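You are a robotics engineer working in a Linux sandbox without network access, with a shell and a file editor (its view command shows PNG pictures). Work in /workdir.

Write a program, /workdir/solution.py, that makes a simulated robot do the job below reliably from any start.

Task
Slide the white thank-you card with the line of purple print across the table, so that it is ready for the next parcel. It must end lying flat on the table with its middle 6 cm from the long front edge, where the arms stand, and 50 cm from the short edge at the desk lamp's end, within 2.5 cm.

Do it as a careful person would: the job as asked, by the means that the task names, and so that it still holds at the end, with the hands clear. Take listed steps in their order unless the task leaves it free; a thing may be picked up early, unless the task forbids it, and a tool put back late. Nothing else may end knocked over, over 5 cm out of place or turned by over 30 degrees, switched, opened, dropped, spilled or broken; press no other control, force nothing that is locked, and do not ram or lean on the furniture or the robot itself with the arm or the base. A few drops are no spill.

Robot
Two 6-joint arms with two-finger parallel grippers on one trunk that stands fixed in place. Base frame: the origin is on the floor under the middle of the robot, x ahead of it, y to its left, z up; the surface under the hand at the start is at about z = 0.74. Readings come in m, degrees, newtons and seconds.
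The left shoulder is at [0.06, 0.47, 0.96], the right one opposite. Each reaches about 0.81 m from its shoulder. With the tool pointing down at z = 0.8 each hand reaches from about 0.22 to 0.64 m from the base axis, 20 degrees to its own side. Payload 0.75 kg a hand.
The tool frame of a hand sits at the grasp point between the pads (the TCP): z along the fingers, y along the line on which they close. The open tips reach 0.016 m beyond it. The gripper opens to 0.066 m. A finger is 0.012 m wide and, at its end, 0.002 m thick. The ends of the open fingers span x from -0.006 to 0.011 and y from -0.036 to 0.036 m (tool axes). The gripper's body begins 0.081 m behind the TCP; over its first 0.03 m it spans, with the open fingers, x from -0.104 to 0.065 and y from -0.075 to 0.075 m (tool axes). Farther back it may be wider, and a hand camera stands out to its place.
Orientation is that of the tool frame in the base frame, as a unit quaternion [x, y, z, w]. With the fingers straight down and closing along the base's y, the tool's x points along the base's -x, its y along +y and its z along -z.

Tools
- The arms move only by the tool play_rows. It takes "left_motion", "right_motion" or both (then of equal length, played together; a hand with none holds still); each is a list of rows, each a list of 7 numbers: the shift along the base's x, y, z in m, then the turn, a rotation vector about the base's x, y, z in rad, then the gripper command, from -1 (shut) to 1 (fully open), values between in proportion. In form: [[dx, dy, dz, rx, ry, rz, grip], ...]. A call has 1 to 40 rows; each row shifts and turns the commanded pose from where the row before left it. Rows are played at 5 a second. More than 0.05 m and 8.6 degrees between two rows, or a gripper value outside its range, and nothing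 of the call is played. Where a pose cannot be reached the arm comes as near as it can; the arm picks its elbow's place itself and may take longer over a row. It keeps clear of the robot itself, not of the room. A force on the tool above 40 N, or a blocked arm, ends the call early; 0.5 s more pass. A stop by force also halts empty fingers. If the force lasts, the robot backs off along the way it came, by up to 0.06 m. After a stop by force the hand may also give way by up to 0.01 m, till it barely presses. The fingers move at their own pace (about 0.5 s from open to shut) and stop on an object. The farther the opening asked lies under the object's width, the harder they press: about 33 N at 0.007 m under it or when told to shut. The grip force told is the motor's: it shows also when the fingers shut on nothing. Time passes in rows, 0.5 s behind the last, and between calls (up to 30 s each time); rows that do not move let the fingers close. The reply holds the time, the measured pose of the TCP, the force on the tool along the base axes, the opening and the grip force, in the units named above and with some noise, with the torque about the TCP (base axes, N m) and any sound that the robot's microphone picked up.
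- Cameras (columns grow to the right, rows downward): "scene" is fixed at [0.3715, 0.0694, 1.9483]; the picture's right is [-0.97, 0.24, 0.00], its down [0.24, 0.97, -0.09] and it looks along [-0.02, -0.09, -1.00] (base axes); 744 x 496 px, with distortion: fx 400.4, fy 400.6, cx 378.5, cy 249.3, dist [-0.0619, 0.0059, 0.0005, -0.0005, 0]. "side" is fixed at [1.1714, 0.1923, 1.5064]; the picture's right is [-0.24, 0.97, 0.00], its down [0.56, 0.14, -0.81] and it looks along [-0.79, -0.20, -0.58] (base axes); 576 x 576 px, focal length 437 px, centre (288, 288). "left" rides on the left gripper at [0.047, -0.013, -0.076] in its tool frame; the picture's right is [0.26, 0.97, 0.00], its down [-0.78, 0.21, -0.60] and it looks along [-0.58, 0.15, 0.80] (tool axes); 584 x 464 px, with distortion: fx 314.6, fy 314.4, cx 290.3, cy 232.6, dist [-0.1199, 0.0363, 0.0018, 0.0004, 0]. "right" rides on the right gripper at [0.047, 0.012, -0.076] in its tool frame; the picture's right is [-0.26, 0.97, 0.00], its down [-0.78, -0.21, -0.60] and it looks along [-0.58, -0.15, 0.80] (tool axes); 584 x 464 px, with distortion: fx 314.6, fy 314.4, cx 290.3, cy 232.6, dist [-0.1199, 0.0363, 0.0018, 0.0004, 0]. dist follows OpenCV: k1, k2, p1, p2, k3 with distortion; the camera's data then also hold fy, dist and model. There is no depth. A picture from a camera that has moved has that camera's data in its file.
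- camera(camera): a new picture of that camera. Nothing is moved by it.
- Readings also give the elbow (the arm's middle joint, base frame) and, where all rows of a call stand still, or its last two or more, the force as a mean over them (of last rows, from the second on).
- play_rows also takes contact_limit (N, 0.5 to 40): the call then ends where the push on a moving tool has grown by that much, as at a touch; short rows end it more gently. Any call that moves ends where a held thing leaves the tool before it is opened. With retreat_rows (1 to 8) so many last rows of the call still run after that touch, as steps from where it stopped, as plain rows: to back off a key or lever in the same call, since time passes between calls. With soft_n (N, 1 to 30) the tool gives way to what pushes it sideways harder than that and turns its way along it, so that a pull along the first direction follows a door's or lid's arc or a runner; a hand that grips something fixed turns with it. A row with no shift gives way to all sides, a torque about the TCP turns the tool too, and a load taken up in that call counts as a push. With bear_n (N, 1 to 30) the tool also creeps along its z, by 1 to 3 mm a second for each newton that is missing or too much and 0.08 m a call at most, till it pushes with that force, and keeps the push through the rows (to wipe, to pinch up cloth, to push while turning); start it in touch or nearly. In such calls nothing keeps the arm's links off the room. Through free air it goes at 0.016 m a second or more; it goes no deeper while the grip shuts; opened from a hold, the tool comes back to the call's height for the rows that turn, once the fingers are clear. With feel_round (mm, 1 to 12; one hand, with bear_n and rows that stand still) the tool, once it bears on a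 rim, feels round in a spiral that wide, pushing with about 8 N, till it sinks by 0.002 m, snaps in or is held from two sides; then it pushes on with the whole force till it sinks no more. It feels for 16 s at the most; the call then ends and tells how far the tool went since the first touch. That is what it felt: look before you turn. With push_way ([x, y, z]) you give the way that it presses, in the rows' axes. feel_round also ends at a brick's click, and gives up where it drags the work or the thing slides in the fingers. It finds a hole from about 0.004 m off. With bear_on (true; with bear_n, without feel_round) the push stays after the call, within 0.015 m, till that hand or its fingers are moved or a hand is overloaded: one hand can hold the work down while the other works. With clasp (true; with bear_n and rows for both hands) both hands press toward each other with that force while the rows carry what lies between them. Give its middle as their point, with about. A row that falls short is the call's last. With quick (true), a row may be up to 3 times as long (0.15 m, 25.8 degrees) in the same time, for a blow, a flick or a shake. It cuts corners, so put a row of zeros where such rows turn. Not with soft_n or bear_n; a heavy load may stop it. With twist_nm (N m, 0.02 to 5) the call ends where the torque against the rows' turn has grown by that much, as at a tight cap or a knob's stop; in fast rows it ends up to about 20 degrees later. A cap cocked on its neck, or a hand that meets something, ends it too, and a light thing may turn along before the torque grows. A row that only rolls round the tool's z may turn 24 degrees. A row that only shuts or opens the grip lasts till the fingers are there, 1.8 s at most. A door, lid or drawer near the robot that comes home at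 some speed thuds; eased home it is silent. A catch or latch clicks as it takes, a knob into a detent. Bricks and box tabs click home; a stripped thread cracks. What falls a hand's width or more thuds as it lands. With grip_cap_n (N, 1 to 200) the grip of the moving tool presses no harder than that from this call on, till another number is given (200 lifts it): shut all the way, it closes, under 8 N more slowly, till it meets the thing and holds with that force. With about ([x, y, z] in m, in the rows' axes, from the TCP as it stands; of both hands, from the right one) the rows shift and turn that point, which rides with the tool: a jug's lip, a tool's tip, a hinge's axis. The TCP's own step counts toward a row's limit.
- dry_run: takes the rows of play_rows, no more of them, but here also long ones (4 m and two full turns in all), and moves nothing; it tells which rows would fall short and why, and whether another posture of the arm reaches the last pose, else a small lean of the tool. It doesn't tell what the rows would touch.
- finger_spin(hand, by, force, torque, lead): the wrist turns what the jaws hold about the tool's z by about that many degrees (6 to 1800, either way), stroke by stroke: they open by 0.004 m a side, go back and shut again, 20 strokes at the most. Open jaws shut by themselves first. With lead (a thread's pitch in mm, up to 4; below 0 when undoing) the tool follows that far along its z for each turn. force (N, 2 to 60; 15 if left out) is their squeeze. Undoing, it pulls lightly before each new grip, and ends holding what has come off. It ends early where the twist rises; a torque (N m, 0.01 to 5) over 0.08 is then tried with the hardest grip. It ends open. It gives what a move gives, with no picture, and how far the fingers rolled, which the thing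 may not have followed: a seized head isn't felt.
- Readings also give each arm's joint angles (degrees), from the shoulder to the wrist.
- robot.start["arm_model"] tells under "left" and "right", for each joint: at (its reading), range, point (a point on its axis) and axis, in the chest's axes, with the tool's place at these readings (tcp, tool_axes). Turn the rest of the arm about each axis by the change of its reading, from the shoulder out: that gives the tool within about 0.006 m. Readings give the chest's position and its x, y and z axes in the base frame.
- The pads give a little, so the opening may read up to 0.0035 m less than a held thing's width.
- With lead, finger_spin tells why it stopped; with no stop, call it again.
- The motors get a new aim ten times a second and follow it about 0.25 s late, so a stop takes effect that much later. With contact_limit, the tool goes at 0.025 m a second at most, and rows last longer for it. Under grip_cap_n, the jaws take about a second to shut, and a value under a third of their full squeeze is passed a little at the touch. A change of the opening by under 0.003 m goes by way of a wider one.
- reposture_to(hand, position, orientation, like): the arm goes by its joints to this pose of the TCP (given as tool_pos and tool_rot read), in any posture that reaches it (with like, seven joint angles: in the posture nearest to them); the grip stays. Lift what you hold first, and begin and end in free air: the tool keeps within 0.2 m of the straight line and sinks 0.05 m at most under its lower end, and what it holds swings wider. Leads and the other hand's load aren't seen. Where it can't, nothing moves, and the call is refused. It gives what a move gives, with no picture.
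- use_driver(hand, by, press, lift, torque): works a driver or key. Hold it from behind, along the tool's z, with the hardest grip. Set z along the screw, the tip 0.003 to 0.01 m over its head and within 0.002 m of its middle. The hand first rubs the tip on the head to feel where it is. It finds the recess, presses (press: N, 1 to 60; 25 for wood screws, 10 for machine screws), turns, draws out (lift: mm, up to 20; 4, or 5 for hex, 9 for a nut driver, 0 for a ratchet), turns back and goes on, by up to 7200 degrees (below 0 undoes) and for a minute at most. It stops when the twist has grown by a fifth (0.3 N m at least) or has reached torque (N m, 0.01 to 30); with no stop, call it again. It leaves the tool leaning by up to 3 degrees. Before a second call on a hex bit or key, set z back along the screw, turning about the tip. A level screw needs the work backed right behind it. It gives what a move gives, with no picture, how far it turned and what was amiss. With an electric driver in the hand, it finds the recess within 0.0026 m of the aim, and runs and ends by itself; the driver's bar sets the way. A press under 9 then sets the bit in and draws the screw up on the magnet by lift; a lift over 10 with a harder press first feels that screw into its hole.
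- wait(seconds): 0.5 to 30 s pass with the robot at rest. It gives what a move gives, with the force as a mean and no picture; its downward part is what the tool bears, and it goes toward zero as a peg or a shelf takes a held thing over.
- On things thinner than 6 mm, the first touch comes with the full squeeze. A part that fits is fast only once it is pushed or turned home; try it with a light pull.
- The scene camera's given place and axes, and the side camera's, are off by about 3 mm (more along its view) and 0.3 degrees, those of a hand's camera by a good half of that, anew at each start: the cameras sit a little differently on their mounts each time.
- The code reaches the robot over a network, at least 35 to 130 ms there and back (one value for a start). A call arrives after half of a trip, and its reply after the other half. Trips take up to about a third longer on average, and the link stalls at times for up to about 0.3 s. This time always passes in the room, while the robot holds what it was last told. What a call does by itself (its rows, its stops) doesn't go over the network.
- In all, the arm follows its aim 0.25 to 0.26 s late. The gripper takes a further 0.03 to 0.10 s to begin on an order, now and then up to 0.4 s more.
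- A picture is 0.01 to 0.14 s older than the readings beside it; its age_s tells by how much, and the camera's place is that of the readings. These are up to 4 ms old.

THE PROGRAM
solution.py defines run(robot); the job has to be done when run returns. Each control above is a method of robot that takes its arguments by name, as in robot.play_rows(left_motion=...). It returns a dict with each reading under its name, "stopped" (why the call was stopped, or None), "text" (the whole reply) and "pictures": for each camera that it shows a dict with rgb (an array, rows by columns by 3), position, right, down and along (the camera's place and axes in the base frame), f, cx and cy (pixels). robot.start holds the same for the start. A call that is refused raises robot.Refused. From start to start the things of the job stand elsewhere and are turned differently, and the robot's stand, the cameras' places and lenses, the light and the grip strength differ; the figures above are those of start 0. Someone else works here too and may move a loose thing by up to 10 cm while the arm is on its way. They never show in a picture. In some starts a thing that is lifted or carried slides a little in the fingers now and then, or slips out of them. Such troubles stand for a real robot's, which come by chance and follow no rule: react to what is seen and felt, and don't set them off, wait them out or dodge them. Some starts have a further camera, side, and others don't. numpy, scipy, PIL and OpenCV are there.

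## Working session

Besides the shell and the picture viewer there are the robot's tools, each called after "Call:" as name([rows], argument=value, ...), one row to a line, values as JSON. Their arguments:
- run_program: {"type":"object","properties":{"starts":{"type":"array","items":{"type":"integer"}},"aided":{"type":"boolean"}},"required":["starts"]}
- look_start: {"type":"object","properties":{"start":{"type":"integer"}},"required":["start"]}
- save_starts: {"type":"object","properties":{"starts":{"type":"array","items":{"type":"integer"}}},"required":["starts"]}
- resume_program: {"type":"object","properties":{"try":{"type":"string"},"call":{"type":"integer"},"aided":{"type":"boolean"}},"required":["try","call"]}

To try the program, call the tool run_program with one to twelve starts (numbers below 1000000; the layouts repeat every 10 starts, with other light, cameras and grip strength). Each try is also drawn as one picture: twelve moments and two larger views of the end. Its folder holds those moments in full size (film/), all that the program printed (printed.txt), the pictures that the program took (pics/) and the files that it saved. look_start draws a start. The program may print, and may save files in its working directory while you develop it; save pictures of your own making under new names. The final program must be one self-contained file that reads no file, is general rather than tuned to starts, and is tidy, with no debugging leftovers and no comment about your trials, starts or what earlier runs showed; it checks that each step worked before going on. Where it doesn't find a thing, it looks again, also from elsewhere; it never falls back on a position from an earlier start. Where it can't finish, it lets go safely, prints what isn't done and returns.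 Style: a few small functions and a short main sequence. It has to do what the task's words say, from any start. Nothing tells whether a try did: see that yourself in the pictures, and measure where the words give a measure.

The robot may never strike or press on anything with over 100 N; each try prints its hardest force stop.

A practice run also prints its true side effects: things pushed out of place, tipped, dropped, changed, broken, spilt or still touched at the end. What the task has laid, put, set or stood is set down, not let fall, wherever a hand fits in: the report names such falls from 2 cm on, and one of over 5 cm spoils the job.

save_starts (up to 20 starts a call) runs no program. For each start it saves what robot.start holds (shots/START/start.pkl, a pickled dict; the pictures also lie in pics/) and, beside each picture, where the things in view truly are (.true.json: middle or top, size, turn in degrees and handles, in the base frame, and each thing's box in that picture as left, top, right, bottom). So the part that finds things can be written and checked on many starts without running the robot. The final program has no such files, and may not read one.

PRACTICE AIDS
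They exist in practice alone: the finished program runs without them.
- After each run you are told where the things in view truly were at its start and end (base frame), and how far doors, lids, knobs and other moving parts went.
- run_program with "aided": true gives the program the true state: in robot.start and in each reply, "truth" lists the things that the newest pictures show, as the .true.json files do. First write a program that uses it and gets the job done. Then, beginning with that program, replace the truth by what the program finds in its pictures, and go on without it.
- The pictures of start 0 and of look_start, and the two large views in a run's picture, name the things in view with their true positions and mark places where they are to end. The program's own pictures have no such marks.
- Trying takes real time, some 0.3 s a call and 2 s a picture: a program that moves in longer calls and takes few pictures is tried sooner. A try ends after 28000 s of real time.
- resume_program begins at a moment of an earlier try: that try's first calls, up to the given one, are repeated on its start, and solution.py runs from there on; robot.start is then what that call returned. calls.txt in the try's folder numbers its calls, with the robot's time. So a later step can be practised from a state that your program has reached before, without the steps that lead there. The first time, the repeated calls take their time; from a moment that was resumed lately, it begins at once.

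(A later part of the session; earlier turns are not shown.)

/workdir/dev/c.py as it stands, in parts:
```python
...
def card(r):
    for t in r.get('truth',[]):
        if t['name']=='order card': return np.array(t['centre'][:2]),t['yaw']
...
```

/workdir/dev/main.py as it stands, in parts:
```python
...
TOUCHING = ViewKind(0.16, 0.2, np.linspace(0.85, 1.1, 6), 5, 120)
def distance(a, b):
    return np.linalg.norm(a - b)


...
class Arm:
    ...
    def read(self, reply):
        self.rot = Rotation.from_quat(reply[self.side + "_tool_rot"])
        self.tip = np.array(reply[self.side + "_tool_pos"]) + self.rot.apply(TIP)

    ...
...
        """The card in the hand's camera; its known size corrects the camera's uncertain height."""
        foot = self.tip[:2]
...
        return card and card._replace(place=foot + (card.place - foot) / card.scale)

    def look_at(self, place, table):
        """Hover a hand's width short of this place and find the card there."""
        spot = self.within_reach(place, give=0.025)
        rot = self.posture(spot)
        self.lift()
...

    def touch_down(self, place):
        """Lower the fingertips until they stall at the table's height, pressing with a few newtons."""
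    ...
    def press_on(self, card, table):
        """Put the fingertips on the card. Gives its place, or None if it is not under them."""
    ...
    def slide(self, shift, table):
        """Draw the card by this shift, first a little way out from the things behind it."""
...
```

```bash
cd /workdir; wc -l dev/main.py; cat dev/main.py
```

```text
415 dev/main.py
"""Slide the thank-you card to its place near the front edge of the table.

The fixed cameras measure the table's edges and the card. The shut fingertips of one hand press on the
card and draw it along; that hand's camera checks the card from above and under the fingertips. The
result is measured again with the hands clear, and corrected if need be.
"""
from collections import namedtuple

import cv2
import numpy as np
from scipy import ndimage
from scipy.spatial.transform import Rotation

TABLE_Z = 0.74
FROM_FRONT, FROM_END = 0.06, 0.50   # the desk lamp's end of the table is on the robot's right
STRIP_DEPTH = 0.36                  # the card is sought up to this far from the front edge
GOOD_ENOUGH = 0.010
ATTEMPTS = 7

HALF_LENGTH, HALF_WIDTH = 0.0635, 0.038
PURPLE_LINE = (-0.052, 0.052, 0.0245)   # start, end and level of a line of print, from the card's middle
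ORDER_LINE = (-0.051, -0.018, -0.0305)
CELL = 0.002                            # grid of the top views

SHOULDERS = {"left": np.array([0.06, 0.47]), "right": np.array([0.06, -0.47])}
PARKING = {"left": np.array([0.28, 0.40, 0.98]), "right": np.array([0.26, -0.30, 0.98])}
WRIST_REACH, WRIST_TO_TIP, TIP_REACH = 0.545, 0.216, 0.68
TIP = np.array([0.008, 0.0, 0.016])     # end of the shut fingers in the tool frame
DOWN = Rotation.from_quat([0, 1, 0, 0])
FINGER_OUTLINE = np.array([(301, 153), (422, 236), (505, 255), (550, 295), (584, 400), (584, 464),
                           (0, 464), (90, 310), (120, 208), (155, 178), (198, 189)])   # left camera, shut

Table = namedtuple("Table", "goal inward")
Card = namedtuple("Card", "score place turn scale")
Sighting = namedtuple("Sighting", "place shift")

# How far to search each kind of picture, how dim paper may be in it, and how much of the card it must show.
ViewKind = namedtuple("ViewKind", "span dimmest scales least_purple least_score")
FIXED = ViewKind((0.24, 0.6), 0.5, [1.0], 110, 160)
HIGH = ViewKind(0.38, 0.3, np.linspace(0.85, 1.15, 7), 70, 300)
HOVERING = ViewKind(0.22, 0.2, np.linspace(0.8, 1.2, 9), 40, 250)
TOUCHING = ViewKind(0.16, 0.2, np.linspace(0.85, 1.1, 6), 5, 120)


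def distance(a, b):
    return np.linalg.norm(a - b)


def pitched(angle):
    """The tool pointing down, tipped forward by this angle."""
    return Rotation.from_rotvec([0, -angle, 0]) * DOWN


# ---------------------------------------------------------------- top views

def project(pic, points):
    """Pixels of base-frame points; those that the lens cannot see get pixels off the picture."""
    rel = points - pic["position"]
    depth = np.maximum(rel @ pic["along"], 1e-3)
    x, y = rel @ pic["right"] / depth, rel @ pic["down"] / depth
    k1, k2, p1, p2, k3 = pic.get("dist", np.zeros(5))
    r2 = x * x + y * y
    radial = 1 + r2 * (k1 + r2 * (k2 + r2 * k3))
    u = pic["f"] * (x * radial + 2 * p1 * x * y + p2 * (r2 + 2 * x * x)) + pic["cx"]
    v = pic.get("fy", pic["f"]) * (y * radial + p1 * (r2 + 2 * y * y) + 2 * p2 * x * y) + pic["cy"]
    return np.float32(np.where(r2 < 2.5, (u, v), -9))


def top_view(pic, low, high, height=TABLE_Z):
    """The picture laid onto a level plane (rows along x, columns along y), and the cells that it covers."""
    rows, cols = np.ceil((high - low) / CELL).astype(int)
    x, y = (np.mgrid[:2 * rows, :2 * cols] - 0.5) * CELL / 2
    u, v = project(pic, np.dstack([x + low[0], y + low[1], np.full_like(x, height)]))
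    clear = pic.get("clear", np.ones(pic["rgb"].shape[:2], np.uint8))
    seen = cv2.remap(clear, u, v, cv2.INTER_NEAREST).reshape(rows, 2, cols, 2).all((1, 3))
    fine = cv2.remap(np.float32(pic["rgb"]), u, v, cv2.INTER_LINEAR, borderMode=cv2.BORDER_REPLICATE)
    return fine.reshape(rows, 2, cols, 2, 3).mean((1, 3)), seen


# ---------------------------------------------------------------- the table's edges

def rim_points(pic, axis):
    """Points of the table's plane where, along x or y, a darker background gives way to a stretch of white."""
    low = np.array([0.1, -1.0])
    view, seen = top_view(pic, low, np.array([1.0, 0.7]))
    if not seen.any():
        return np.empty((0, 2))
    grey = ndimage.gaussian_filter(view.mean(2), 0.7)
    white = seen & (grey > 0.55 * np.percentile(grey[seen], 90)) & (view.min(2) > 0.62 * view.max(2))
    broad = np.roll(ndimage.minimum_filter1d(white, 15, axis), -10, axis)
    darker = np.roll(grey, 5, axis) < 0.75 * np.roll(grey, -4, axis)
    rise = np.gradient(grey, axis=axis)
    steepest = rise == ndimage.maximum_filter1d(rise, 7, axis)
    return low + CELL * np.argwhere(steepest & broad & darker & ndimage.minimum_filter1d(seen, 13, axis))


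def longest_line(points, angles):
    """The largest set of points that lie on one line whose normal has one of these angles."""
    best = points[:0]
    for angle in angles if len(points) else []:
        offsets = points @ (np.cos(angle), np.sin(angle))
        order = np.sort(offsets)
        start = order[np.argmax(np.searchsorted(order, order + 3 * CELL) - np.arange(len(order)))]
        best = max(best, points[(offsets >= start) & (offsets <= start + 3 * CELL)], key=len)
    return best


def find_table(pic, end_pic=None):
    """The card's goal, from the front edge and the edge at the lamp's end (in end_pic, if that is given)."""
    front = longest_line(rim_points(pic, 0), np.radians(np.arange(-25, 25.1, 0.25)))
    if len(front) * CELL < 0.25:
        return None
    slope = np.polyfit(front[:, 1], front[:, 0], 1)[0]
    inward, leftward = np.array([[1, -slope], [slope, 1]]) / np.hypot(1, slope)
    front_at = np.mean(front @ inward)
    rim = rim_points(end_pic or pic, 1)
    depth = rim @ inward - front_at
    near_corner = rim @ leftward < np.sort(front @ leftward)[round(0.12 / CELL)]
    askew = np.radians(np.arange(-6, 7) if end_pic else [0])
    end = longest_line(rim[near_corner & (depth > 0) & (depth < 0.45)], np.arctan2(1, slope) + askew)
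    if len(end) * CELL < 0.08:
        return None
    return Table((front_at + FROM_FRONT) * inward + (np.mean(end @ leftward) + FROM_END) * leftward, inward)


# ---------------------------------------------------------------- the card

def card_cues(view, seen, dimmest):
    """Maps of fine edges (cos and sin of twice their angle), purple ink, any ink, and what is not white."""
    log = np.log(view + 8)
    ground = cv2.morphologyEx(view, cv2.MORPH_CLOSE, np.ones((5, 5)))
    grey = ground.mean(2)
    other = seen & ((grey < dimmest * np.percentile(grey[seen], 90)) | (ground.min(2) < 0.55 * ground.max(2)))
    pale = ndimage.binary_erosion(seen) & ~ndimage.binary_dilation(other, iterations=3)

    def detail(image, width):
        weight = ndimage.gaussian_filter(np.float32(pale), width) + 1e-6
        return image - ndimage.gaussian_filter(image * pale, width) / weight

    def above_noise(strength, floor):
        noise = np.median(np.abs(strength[pale])) if pale.any() else 0
        return pale * np.clip(strength / (floor + 3 * noise) - 0.5, 0, 1)

    slopes = [detail(cv2.Sobel(c, -1, 0, 1) + 1j * cv2.Sobel(c, -1, 1, 0), 1.5) / 8 for c in cv2.split(log)]
    edge = np.mean(np.square(slopes), axis=0)
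    edge = np.exp(1j * np.angle(edge)) * above_noise(np.sqrt(np.abs(edge)), 0.002)
    purple = above_noise(detail(log @ np.float32([0.5, -1, 0.5]), 4.0), 0.003)
    ink = above_noise(np.log(grey + 8) - np.log(view.mean(2) + 8), 0.05)
    return np.float32([edge.real, edge.imag, purple, ink, other])


def card_pattern(turn, scale):
    """The weights of the cue maps round the middle of a card that is turned and scaled so."""
    x, y = np.mgrid[-45:46, -45:46] * CELL / scale
    u, v = x * np.cos(turn) + y * np.sin(turn), y * np.cos(turn) - x * np.sin(turn)

    def stripe(offset, width):
        return np.exp(-0.5 * (offset / width) ** 2)

    def print_line(start, end, level):
        return ((u > start) & (u < end)) * (stripe(v - level, 0.003) - stripe(v - level, 0.009) / 3)

    rim = (stripe(abs(u) - HALF_LENGTH, 0.0025) * (abs(v) < HALF_WIDTH)
           - stripe(abs(v) - HALF_WIDTH, 0.0025) * (abs(u) < HALF_LENGTH))
    face = (abs(u) < HALF_LENGTH - 0.006) & (abs(v) < HALF_WIDTH - 0.006)
    return np.float32([rim * np.cos(2 * turn), rim * np.sin(2 * turn),
                       3 * print_line(*PURPLE_LINE), 2 * print_line(*ORDER_LINE), -0.5 * face]) / scale


def best_match(cues, low, turns, scales, least_purple):
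    """The best fit of the card's pattern; near ties go to a card that reads from the front."""
    best = Card(-np.inf, low, turns[0], 1.0)
    for turn in turns:
        for scale in scales:
            parts = [cv2.filter2D(cue, -1, weights, borderType=cv2.BORDER_CONSTANT)
                     for cue, weights in zip(cues, card_pattern(turn, scale))]
            fit = sum(parts) * (parts[2] > least_purple) * (1 - 0.04 * np.sin(turn))
            if fit.max() > best.score:
                best = Card(fit.max(), low + CELL * np.array(np.unravel_index(fit.argmax(), fit.shape)), turn, scale)
    return best


def on_strip(points, table):
    """Which points lie on the front strip of the table."""
    rel = points - table.goal
    from_front = rel @ table.inward + FROM_FRONT
    from_end = rel @ (-table.inward[1], table.inward[0]) + FROM_END
    return (from_front > 0.004) & (from_front < STRIP_DEPTH) & (from_end > 0.03)


def find_card(pic, table, middle, view_kind, height=TABLE_Z, turn=None):
    """The card on the table's front strip, round the given middle; None if nothing fits well enough."""
    low = middle - view_kind.span
    view, seen = top_view(pic, low, middle + view_kind.span, height)
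    seen &= on_strip(low + CELL * np.dstack(np.indices(seen.shape)), table)
    if not seen.any():
        return None
    cues = card_cues(view, seen, view_kind.dimmest)
    if turn is None:
        turn = best_match(cues, low, np.radians(np.arange(0, 360, 6)), [1.0], view_kind.least_purple).turn
    turns = turn + np.radians(np.arange(-4.5, 5, 1.5))
    card = best_match(cues, low, turns, view_kind.scales, view_kind.least_purple)
    return card if card.score > view_kind.least_score else None


# ---------------------------------------------------------------- the arms

class Arm:
    """One arm with shut fingers, steered by where their tip is to go."""

    def __init__(self, robot, side):
        self.robot, self.side, self.shoulder = robot, side, SHOULDERS[side]
        self.read(robot.start)
        self.aim, self.aim_rot = self.tip, self.rot
        self.heading = 0.0

    def read(self, reply):
        self.rot = Rotation.from_quat(reply[self.side + "_tool_rot"])
        self.tip = np.array(reply[self.side + "_tool_pos"]) + self.rot.apply(TIP)

    def move(self, tip, rot, step=0.04):
        """Go straight to this pose of the fingertips. False if the robot stopped on the way."""
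        turn = (rot * self.aim_rot.inv()).as_rotvec()
        shift = (tip - rot.apply(TIP)) - (self.aim - self.aim_rot.apply(TIP))
        count = int(max(np.linalg.norm(shift) / step, np.linalg.norm(turn) / 0.13)) + 1
        rows = [np.r_[shift / count, turn / count, -1].tolist()] * count
        for first in range(0, count, 40):
            reply = self.robot.play_rows(**{self.side + "_motion": rows[first:first + 40]})
            self.read(reply)
            if reply["stopped"]:
                self.aim, self.aim_rot = self.tip, self.rot
                return False
        self.aim, self.aim_rot = tip, rot
        return True

    def lift(self):
        if self.aim[2] < TABLE_Z + 0.05:
            self.move(np.r_[self.aim[:2], TABLE_Z + 0.08], self.aim_rot, step=0.048)

    def park(self):
        for _ in range(2):
            if distance(self.aim, PARKING[self.side]) > 0.001:
                self.lift()
                self.move(PARKING[self.side], DOWN)

    def posture(self, spot):
        """Fingers down at this spot, leaning outward only as far as the reach calls for."""
        out = spot - self.shoulder
        reach = np.linalg.norm(out)
        lean = np.arcsin(np.clip((reach - WRIST_REACH) / WRIST_TO_TIP, 0, 0.66))
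        return (Rotation.from_rotvec(np.array([out[1], -out[0], 0]) / reach * lean)
                * Rotation.from_rotvec([0, 0, self.heading]) * DOWN)

    def within_reach(self, spot, give=np.inf):
        """The spot, drawn toward the shoulder (by give at most) if it lies beyond easy reach."""
        reach = distance(spot, self.shoulder)
        return spot + (self.shoulder - spot) / reach * np.clip(reach - TIP_REACH, 0, give)

    def picture(self):
        """A picture of the hand's camera, with the fingers masked out."""
        pic = self.robot.camera(camera=self.side)["pictures"][self.side]
        outline = FINGER_OUTLINE if self.side == "left" else FINGER_OUTLINE * (-1, 1) + (2 * pic["cx"], 0)
        return dict(pic, clear=cv2.fillPoly(np.ones(pic["rgb"].shape[:2], np.uint8), [np.int32(outline)], 0))

    def see_card(self, table, view_kind, height=TABLE_Z, turn=None):
        """The card in the hand's camera; its known size corrects the camera's uncertain height."""
        foot = self.tip[:2]
        card = find_card(self.picture(), table, foot, view_kind, height, turn)
        return card and card._replace(place=foot + (card.place - foot) / card.scale)

    def look_at(self, place, table):
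        """Hover a hand's width short of this place and find the card there."""
        spot = self.within_reach(place, give=0.025)
        rot = self.posture(spot)
        self.lift()
        return self.see_card(table, HOVERING) if self.move(np.r_[spot, TABLE_Z] - rot.apply([0, 0, 0.09]), rot) else None

    def touch_down(self, place):
        """Lower the fingertips until they stall at the table's height, pressing with a few newtons."""
        spot = self.within_reach(place, give=0.025)
        rot = self.posture(spot)
        going, stalls = self.move(np.r_[spot, TABLE_Z + 0.02], rot, step=0.02), 0
        while going and stalls < 4 and self.aim[2] > TABLE_Z - 0.035:
            before = self.tip[2]
            going = self.move(self.aim - (0, 0, 0.004), rot)
            stalls = stalls + 1 if before - self.tip[2] < 0.0013 else 0
            if going and stalls >= 2 and abs(self.tip[2] - TABLE_Z) < 0.015:
                return True
        return False

    def press_on(self, card, table):
        """Put the fingertips on the card. Gives its place, or None if it is not under them."""
        if not self.touch_down(card.place):
            return None
        under = self.see_card(table, TOUCHING, self.tip[2], card.turn)
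        if under and distance(under.place, card.place) < 0.02:
            return under.place
        again = self.look_at(card.place, table)
        if again and distance(again.place, card.place) < 0.015 and self.touch_down(again.place):
            return again.place
        return None

    def slide(self, shift, table):
        """Draw the card by this shift, first a little way out from the things behind it."""
        target = self.within_reach(self.tip[:2] + shift)
        way_out = self.aim[:2] + table.inward * np.clip(shift @ table.inward, -0.04, 0)
        for spot in (way_out, target):
            if not self.move(np.r_[spot, self.aim[2]], self.posture(spot), step=0.01):
                return
        for _ in range(2):
            lag = np.clip(target - self.tip[:2], -0.015, 0.015)
            if np.linalg.norm(lag) < 0.003 or not self.move(self.aim + np.r_[lag, 0], self.aim_rot, step=0.005):
                return


# ---------------------------------------------------------------- the job

def park(arms):
    for arm in arms:
        arm.park()


def measure_table(robot, right_arm):
    """The table as each fixed camera sees it. If none shows the lamp's end, the right hand looks at it."""
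    earlier = robot.start["pictures"]
    pics = {name: robot.camera(camera=name)["pictures"][name] for name in ("scene", "side") if name in earlier}
    tables = {name: find_table(pic) or find_table(earlier[name]) for name, pic in pics.items()}
    if not any(tables.values()):
        right_arm.move(np.array([0.35, -0.42, 0.98]), pitched(0.4))
        end_pic = right_arm.picture()
        tables = {name: find_table(pic, end_pic) for name, pic in pics.items()}
    return {name: table for name, table in tables.items() if table}


def overview(robot, tables):
    """Where the fixed cameras see the card, and the shift to its goal, each measured within one camera."""
    found = []
    for name, table in tables.items():
        pic = robot.camera(camera=name)["pictures"][name]
        card = find_card(pic, table, table.goal + 0.12 * table.inward, FIXED)
        if card:
            found.append((card.score, card.place, table.goal - card.place))
    if not found:
        return None
    surest = max(found, key=lambda item: item[0])[2]
    return Sighting(*np.mean([item[1:] for item in found if distance(item[2], surest) < 0.025], axis=0))


def search(arms, table):
    """Yield the places where the hands' cameras, from higher up, see the card on the front strip."""
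    for arm, aside in zip(arms, (0.22, -0.12)):
        for pitch in (0.0, 0.35):
            park(other for other in arms if other is not arm)
            arm.lift()
            arm.move(np.r_[table.goal + (-0.04, aside), 0.97], pitched(pitch))
            card = arm.see_card(table, HIGH)
            if card:
                yield card.place


def hover_over_card(arms, table, places, last_arm):
    """Bring the arm that reaches best over the card: the likely places first, then a search."""
    for source in (places, search(arms, table)):
        for place in source:
            arm = min(arms, key=lambda a: max(distance(place, a.shoulder), distance(table.goal, a.shoulder) - 0.03)
                      - 0.2 * (a is last_arm and distance(place, a.shoulder) < TIP_REACH))
            park(other for other in arms if other is not arm)
            out = (place + table.goal) / 2 - arm.shoulder
            arm.heading = np.arctan2(out[1], out[0])
            card = arm.look_at(place, table)
            if card:
                return arm, card
    return None, None


def place_card(robot, arms):
    """Slide the card until it is seen at its goal. Gives what is not done, or None."""
    park(arms)
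    tables = measure_table(robot, arms[1])
    if not tables:
        return "the table's edges were not found, so the card was not moved"
    table = Table(*np.mean(list(tables.values()), axis=0))
    goals = dict.fromkeys(arms, table.goal)
    arm, expected = None, []
    for _ in range(ATTEMPTS):
        park(arms)
        sighting = overview(robot, tables)
        print("DBG sighting", sighting)
        if sighting and np.linalg.norm(sighting.shift) < GOOD_ENOUGH:
            return None
        arm, card = hover_over_card(arms, table, ([sighting.place] if sighting else []) + expected, arm)
        print("DBG hover", arm and arm.side, card)
        if not card:
            expected = []
            continue
        if sighting and distance(card.place, sighting.place) < 0.03:
            goals[arm] = card.place + sighting.shift
        elif distance(card.place, goals[arm]) < GOOD_ENOUGH:
            return None
        place = arm.press_on(card, table)
        print("DBG press", place)
        if place is not None:
            arm.slide(goals[arm] - place, table)
        expected = [arm.tip[:2]]
    return "the card was not seen at its goal"


def run(robot):
    arms = [Arm(robot, side) for side in ("left", "right")]
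    try:
        undone = place_card(robot, arms)
    except robot.Refused as refusal:
        undone = f"a call was refused ({refusal}), so the card may not be at its goal"
    park(arms)
    print(f"Not done: {undone}." if undone else "Done: the card lies at its goal and the hands are clear.")
```

```bash
cd /workdir; ls runs; ls runs/010_start3* ; cat dev/pr.sh; bash dev/pr.sh 010 | cut -c1-170; bash dev/pr.sh 009 | cut -c1-170; cat dev/common.py
```

```text
002_start9
003_start0
003_start8
004_start5
004_start8
007_start10
007_start11
007_start17
007_start18
007_start19
007_start24
008_start11
008_start19
008_start5
008_start8
009_start10
009_start17
009_start24
009_start28
010_start18
010_start3
010_start6
010_start7
calls.txt
film
film.png
pics
printed.txt
solution.py
for d in /workdir/runs/$1_start*; do echo "== $(basename $d)"; cat $d/printed.txt; done
== 010_start18
hand table Table(goal=array([ 0.45, -0.02]), inward=array([1.   , 0.001])) [ 0.45  -0.017]
SETUP [0.615 0.   ]
DBG sighting Sighting(place=array([ 0.601, -0.012]), shift=array([-0.148, -0.006]))
DBG hover right Card(score=508.88585350549573, place=array([ 0.604, -0.006]), turn=4.895648551844094, scale=1.05)
DBG press [ 0.604 -0.004]
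DBG sighting Sighting(place=array([ 0.457, -0.017]), shift=array([-0.004, -0.001]))
None
== 010_start3
hand table Table(goal=array([ 0.408, -0.069]), inward=array([1., 0.])) [ 0.408 -0.066]
SETUP [0.498 0.054]
DBG sighting Sighting(place=array([0.501, 0.062]), shift=array([-0.09 , -0.127]))
DBG hover left Card(score=629.8191136218823, place=array([0.507, 0.07 ]), turn=4.5553093477052, scale=0.95)
DBG press [0.505 0.061]
DBG sighting Sighting(place=array([ 0.422, -0.052]), shift=array([-0.011, -0.013]))
DBG hover left Card(score=626.068620375224, place=array([ 0.424, -0.043]), turn=4.529129408925285, scale=0.95)
DBG press [ 0.423 -0.056]
DBG sighting Sighting(place=array([ 0.403, -0.052]), shift=array([ 0.008, -0.013]))
DBG hover left Card(score=611.1515296982748, place=array([ 0.408, -0.044]), turn=4.529129408925285, scale=0.95)
DBG press [ 0.408 -0.058]
DBG sighting Sighting(place=array([ 0.415, -0.052]), shift=array([-0.004, -0.013]))
DBG hover left Card(score=585.1780438855735, place=array([ 0.417, -0.045]), turn=4.529129408925285, scale=0.95)
DBG press [ 0.417 -0.056]
DBG sighting Sighting(place=array([ 0.411, -0.056]), shift=array([ 0.   , -0.009]))
None
== 010_start6
hand table Table(goal=array([ 0.358, -0.019]), inward=array([1., 0.])) [ 0.358 -0.012]
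SETUP [0.448 0.108]
DBG sighting Sighting(place=array([0.448, 0.106]), shift=array([-0.085, -0.118]))
DBG hover left Card(score=477.01772244662135, place=array([0.447, 0.1  ]), turn=4.817108735504349, scale=1.0)
DBG press [0.449 0.102]
DBG sighting Sighting(place=array([ 0.363, -0.013]), shift=array([0.   , 0.001]))
None
== 010_start7
hand table Table(goal=array([ 0.458, -0.127]), inward=array([ 1.   , -0.004])) [ 0.458 -0.119]
SETUP [0.623 0.   ]
DBG sighting Sighting(place=array([ 0.615, -0.006]), shift=array([-0.155, -0.114]))
DBG hover right Card(score=691.6760389780849, place=array([ 0.61 , -0.008]), turn=4.790928796724434, scale=0.9)
DBG press [ 0.618 -0.005]
DBG sighting Sighting(place=array([ 0.45 , -0.115]), shift=array([ 0.01 , -0.005]))
DBG hover right Card(score=616.1909175982261, place=array([ 0.456, -0.122]), turn=4.790928796724434, scale=1.0)
DBG press [ 0.459 -0.116]
DBG sighting Sighting(place=array([ 0.461, -0.129]), shift=array([-0.001,  0.009]))
None
== 009_start10
hand table None
DBG sighting None
DBG hover left Card(score=478.2601508102367, place=array([0.354, 0.105]), turn=4.6600291028248595, scale=1.0)
DBG press [0.358 0.105]
DBG sighting None
DBG hover left Card(score=580.9301098644619, place=array([ 0.357, -0.068]), turn=4.66002910282486, scale=0.95)
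None
== 009_start17
hand table None
DBG sighting None
DBG hover right Card(score=623.1212012759808, place=array([ 0.556, -0.052]), turn=4.76474885794452, scale=0.9)
DBG press [ 0.564 -0.051]
DBG sighting None
DBG hover right Card(score=527.8529965201079, place=array([ 0.459, -0.114]), turn=4.738568919164605, scale=1.0)
None
== 009_start24
hand table None
DBG sighting None
DBG hover left Card(score=612.2569985698585, place=array([0.512, 0.064]), turn=4.6600291028248595, scale=1.0)
DBG press [0.512 0.061]
DBG sighting None
DBG hover left Card(score=567.5757936176348, place=array([ 0.367, -0.064]), turn=4.633849164044945, scale=1.0)
None
== 009_start28
hand table None
DBG sighting None
DBG hover left Card(score=704.9742973183972, place=array([0.57 , 0.025]), turn=4.738568919164605, scale=0.9)
DBG press None
DBG sighting None
DBG hover left Card(score=640.6794171847196, place=array([0.552, 0.117]), turn=4.738568919164605, scale=0.95)
DBG press [0.562 0.113]
DBG sighting None
DBG hover left Card(score=383.53195189158396, place=array([0.461, 0.002]), turn=4.738568919164605, scale=0.95)
None
import pickle,json,numpy as np,cv2
def load(i): return pickle.load(open(f'/workdir/shots/{i}/start.pkl','rb'))
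def truth(i):
    al={}
    import os
    for c in ['scene','side','left','right']:
        p=f'/workdir/shots/{i}/pics/000_{c}.true.json'
        if os.path.exists(p):
            for x in json.load(open(p))['things']: al[x['name']]=x
    return al
def project(pic,P):
    d=np.asarray(P,float)-pic['position']
    z=d@pic['along']; x=d@pic['right']/z; y=d@pic['down']/z
    k1,k2,p1,p2,k3=pic.get('dist',np.zeros(5))
    r2=x*x+y*y; g=1+k1*r2+k2*r2**2+k3*r2**3
    u=x*g+2*p1*x*y+p2*(r2+2*x*x); v=y*g+p1*(r2+2*y*y)+2*p2*x*y
    uv=np.stack([pic['f']*u+pic['cx'],pic.get('fy',pic['f'])*v+pic['cy']],-1)
    uv[(z<0.01)|(r2>2.2)]=-1e4
    return uv
def top(pic,x0,x1,y0,y1,res,z=0.74):
    X,Y=np.meshgrid(np.arange(x1,x0,-res),np.arange(y1,y0,-res),indexing='ij')
    uv=project(pic,np.stack([X,Y,X*0+z],-1)).astype(np.float32)
    return cv2.remap(pic['rgb'],uv[...,0],uv[...,1],cv2.INTER_CUBIC)
def sheet(ims,n,name):
    ims=list(ims)
    while len(ims)%n: ims.append(ims[0]*0)
    cv2.imwrite(name,np.vstack([np.hstack(ims[k:k+n]) for k in range(0,len(ims),n)])[...,::-1])
```

```bash
cd /workdir; python3 - <<'EOF'
s=open('dev/main.py').read()
old=s[s.index('    def press_on(self'):s.index('    def slide(self')]
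new='''    def press_on(self, card, table):
        """Put the fingertips on the card. False if it is no longer there."""
        if not self.touch_down(card.place):
            return False
        under = self.see_card(table, TOUCHING, self.tip[2], card.turn)
        if under and distance(under.place, card.place) < 0.02:
            return True
        again = self.look_at(card.place, table)
        return bool(again) and distance(again.place, card.place) < 0.015 and self.touch_down(again.place)

'''
s=s.replace(old,new)
s=s.replace('''        place = arm.press_on(card, table)
        print("DBG press", place)
        if place is not None:
            arm.slide(goals[arm] - place, table)
''','''        if arm.press_on(card, table):
            arm.slide(goals[arm] - card.place, table)
''')
s=''.join(l for l in s.splitlines(True) if 'DBG' not in l)
open('dev/main.py','w').write(s)
EOF
cp dev/main.py solution.py; python3 -c "import solution"; awk 'length>120{print FILENAME": "FNR": "length}' solution.py; tail -45 solution.py
```

```text
solution.py: 276: 121
            park(other for other in arms if other is not arm)
            out = (place + table.goal) / 2 - arm.shoulder
            arm.heading = np.arctan2(out[1], out[0])
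            card = arm.look_at(place, table)
            if card:
                return arm, card
    return None, None


def place_card(robot, arms):
    """Slide the card until it is seen at its goal. Gives what is not done, or None."""
    park(arms)
    tables = measure_table(robot, arms[1])
    if not tables:
        return "the table's edges were not found, so the card was not moved"
    table = Table(*np.mean(list(tables.values()), axis=0))
    goals = dict.fromkeys(arms, table.goal)
    arm, expected = None, []
    for _ in range(ATTEMPTS):
        park(arms)
        sighting = overview(robot, tables)
        if sighting and np.linalg.norm(sighting.shift) < GOOD_ENOUGH:
            return None
        arm, card = hover_over_card(arms, table, ([sighting.place] if sighting else []) + expected, arm)
        if not card:
            expected = []
            continue
        if sighting and distance(card.place, sighting.place) < 0.03:
            goals[arm] = card.place + sighting.shift
        elif distance(card.place, goals[arm]) < GOOD_ENOUGH:
            return None
        if arm.press_on(card, table):
            arm.slide(goals[arm] - card.place, table)
        expected = [arm.tip[:2]]
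    return "the card was not seen at its goal"


def run(robot):
    arms = [Arm(robot, side) for side in ("left", "right")]
    try:
        undone = place_card(robot, arms)
    except robot.Refused as refusal:
        undone = f"a call was refused ({refusal}), so the card may not be at its goal"
    park(arms)
    print(f"Not done: {undone}." if undone else "Done: the card lies at its goal and the hands are clear.")
```

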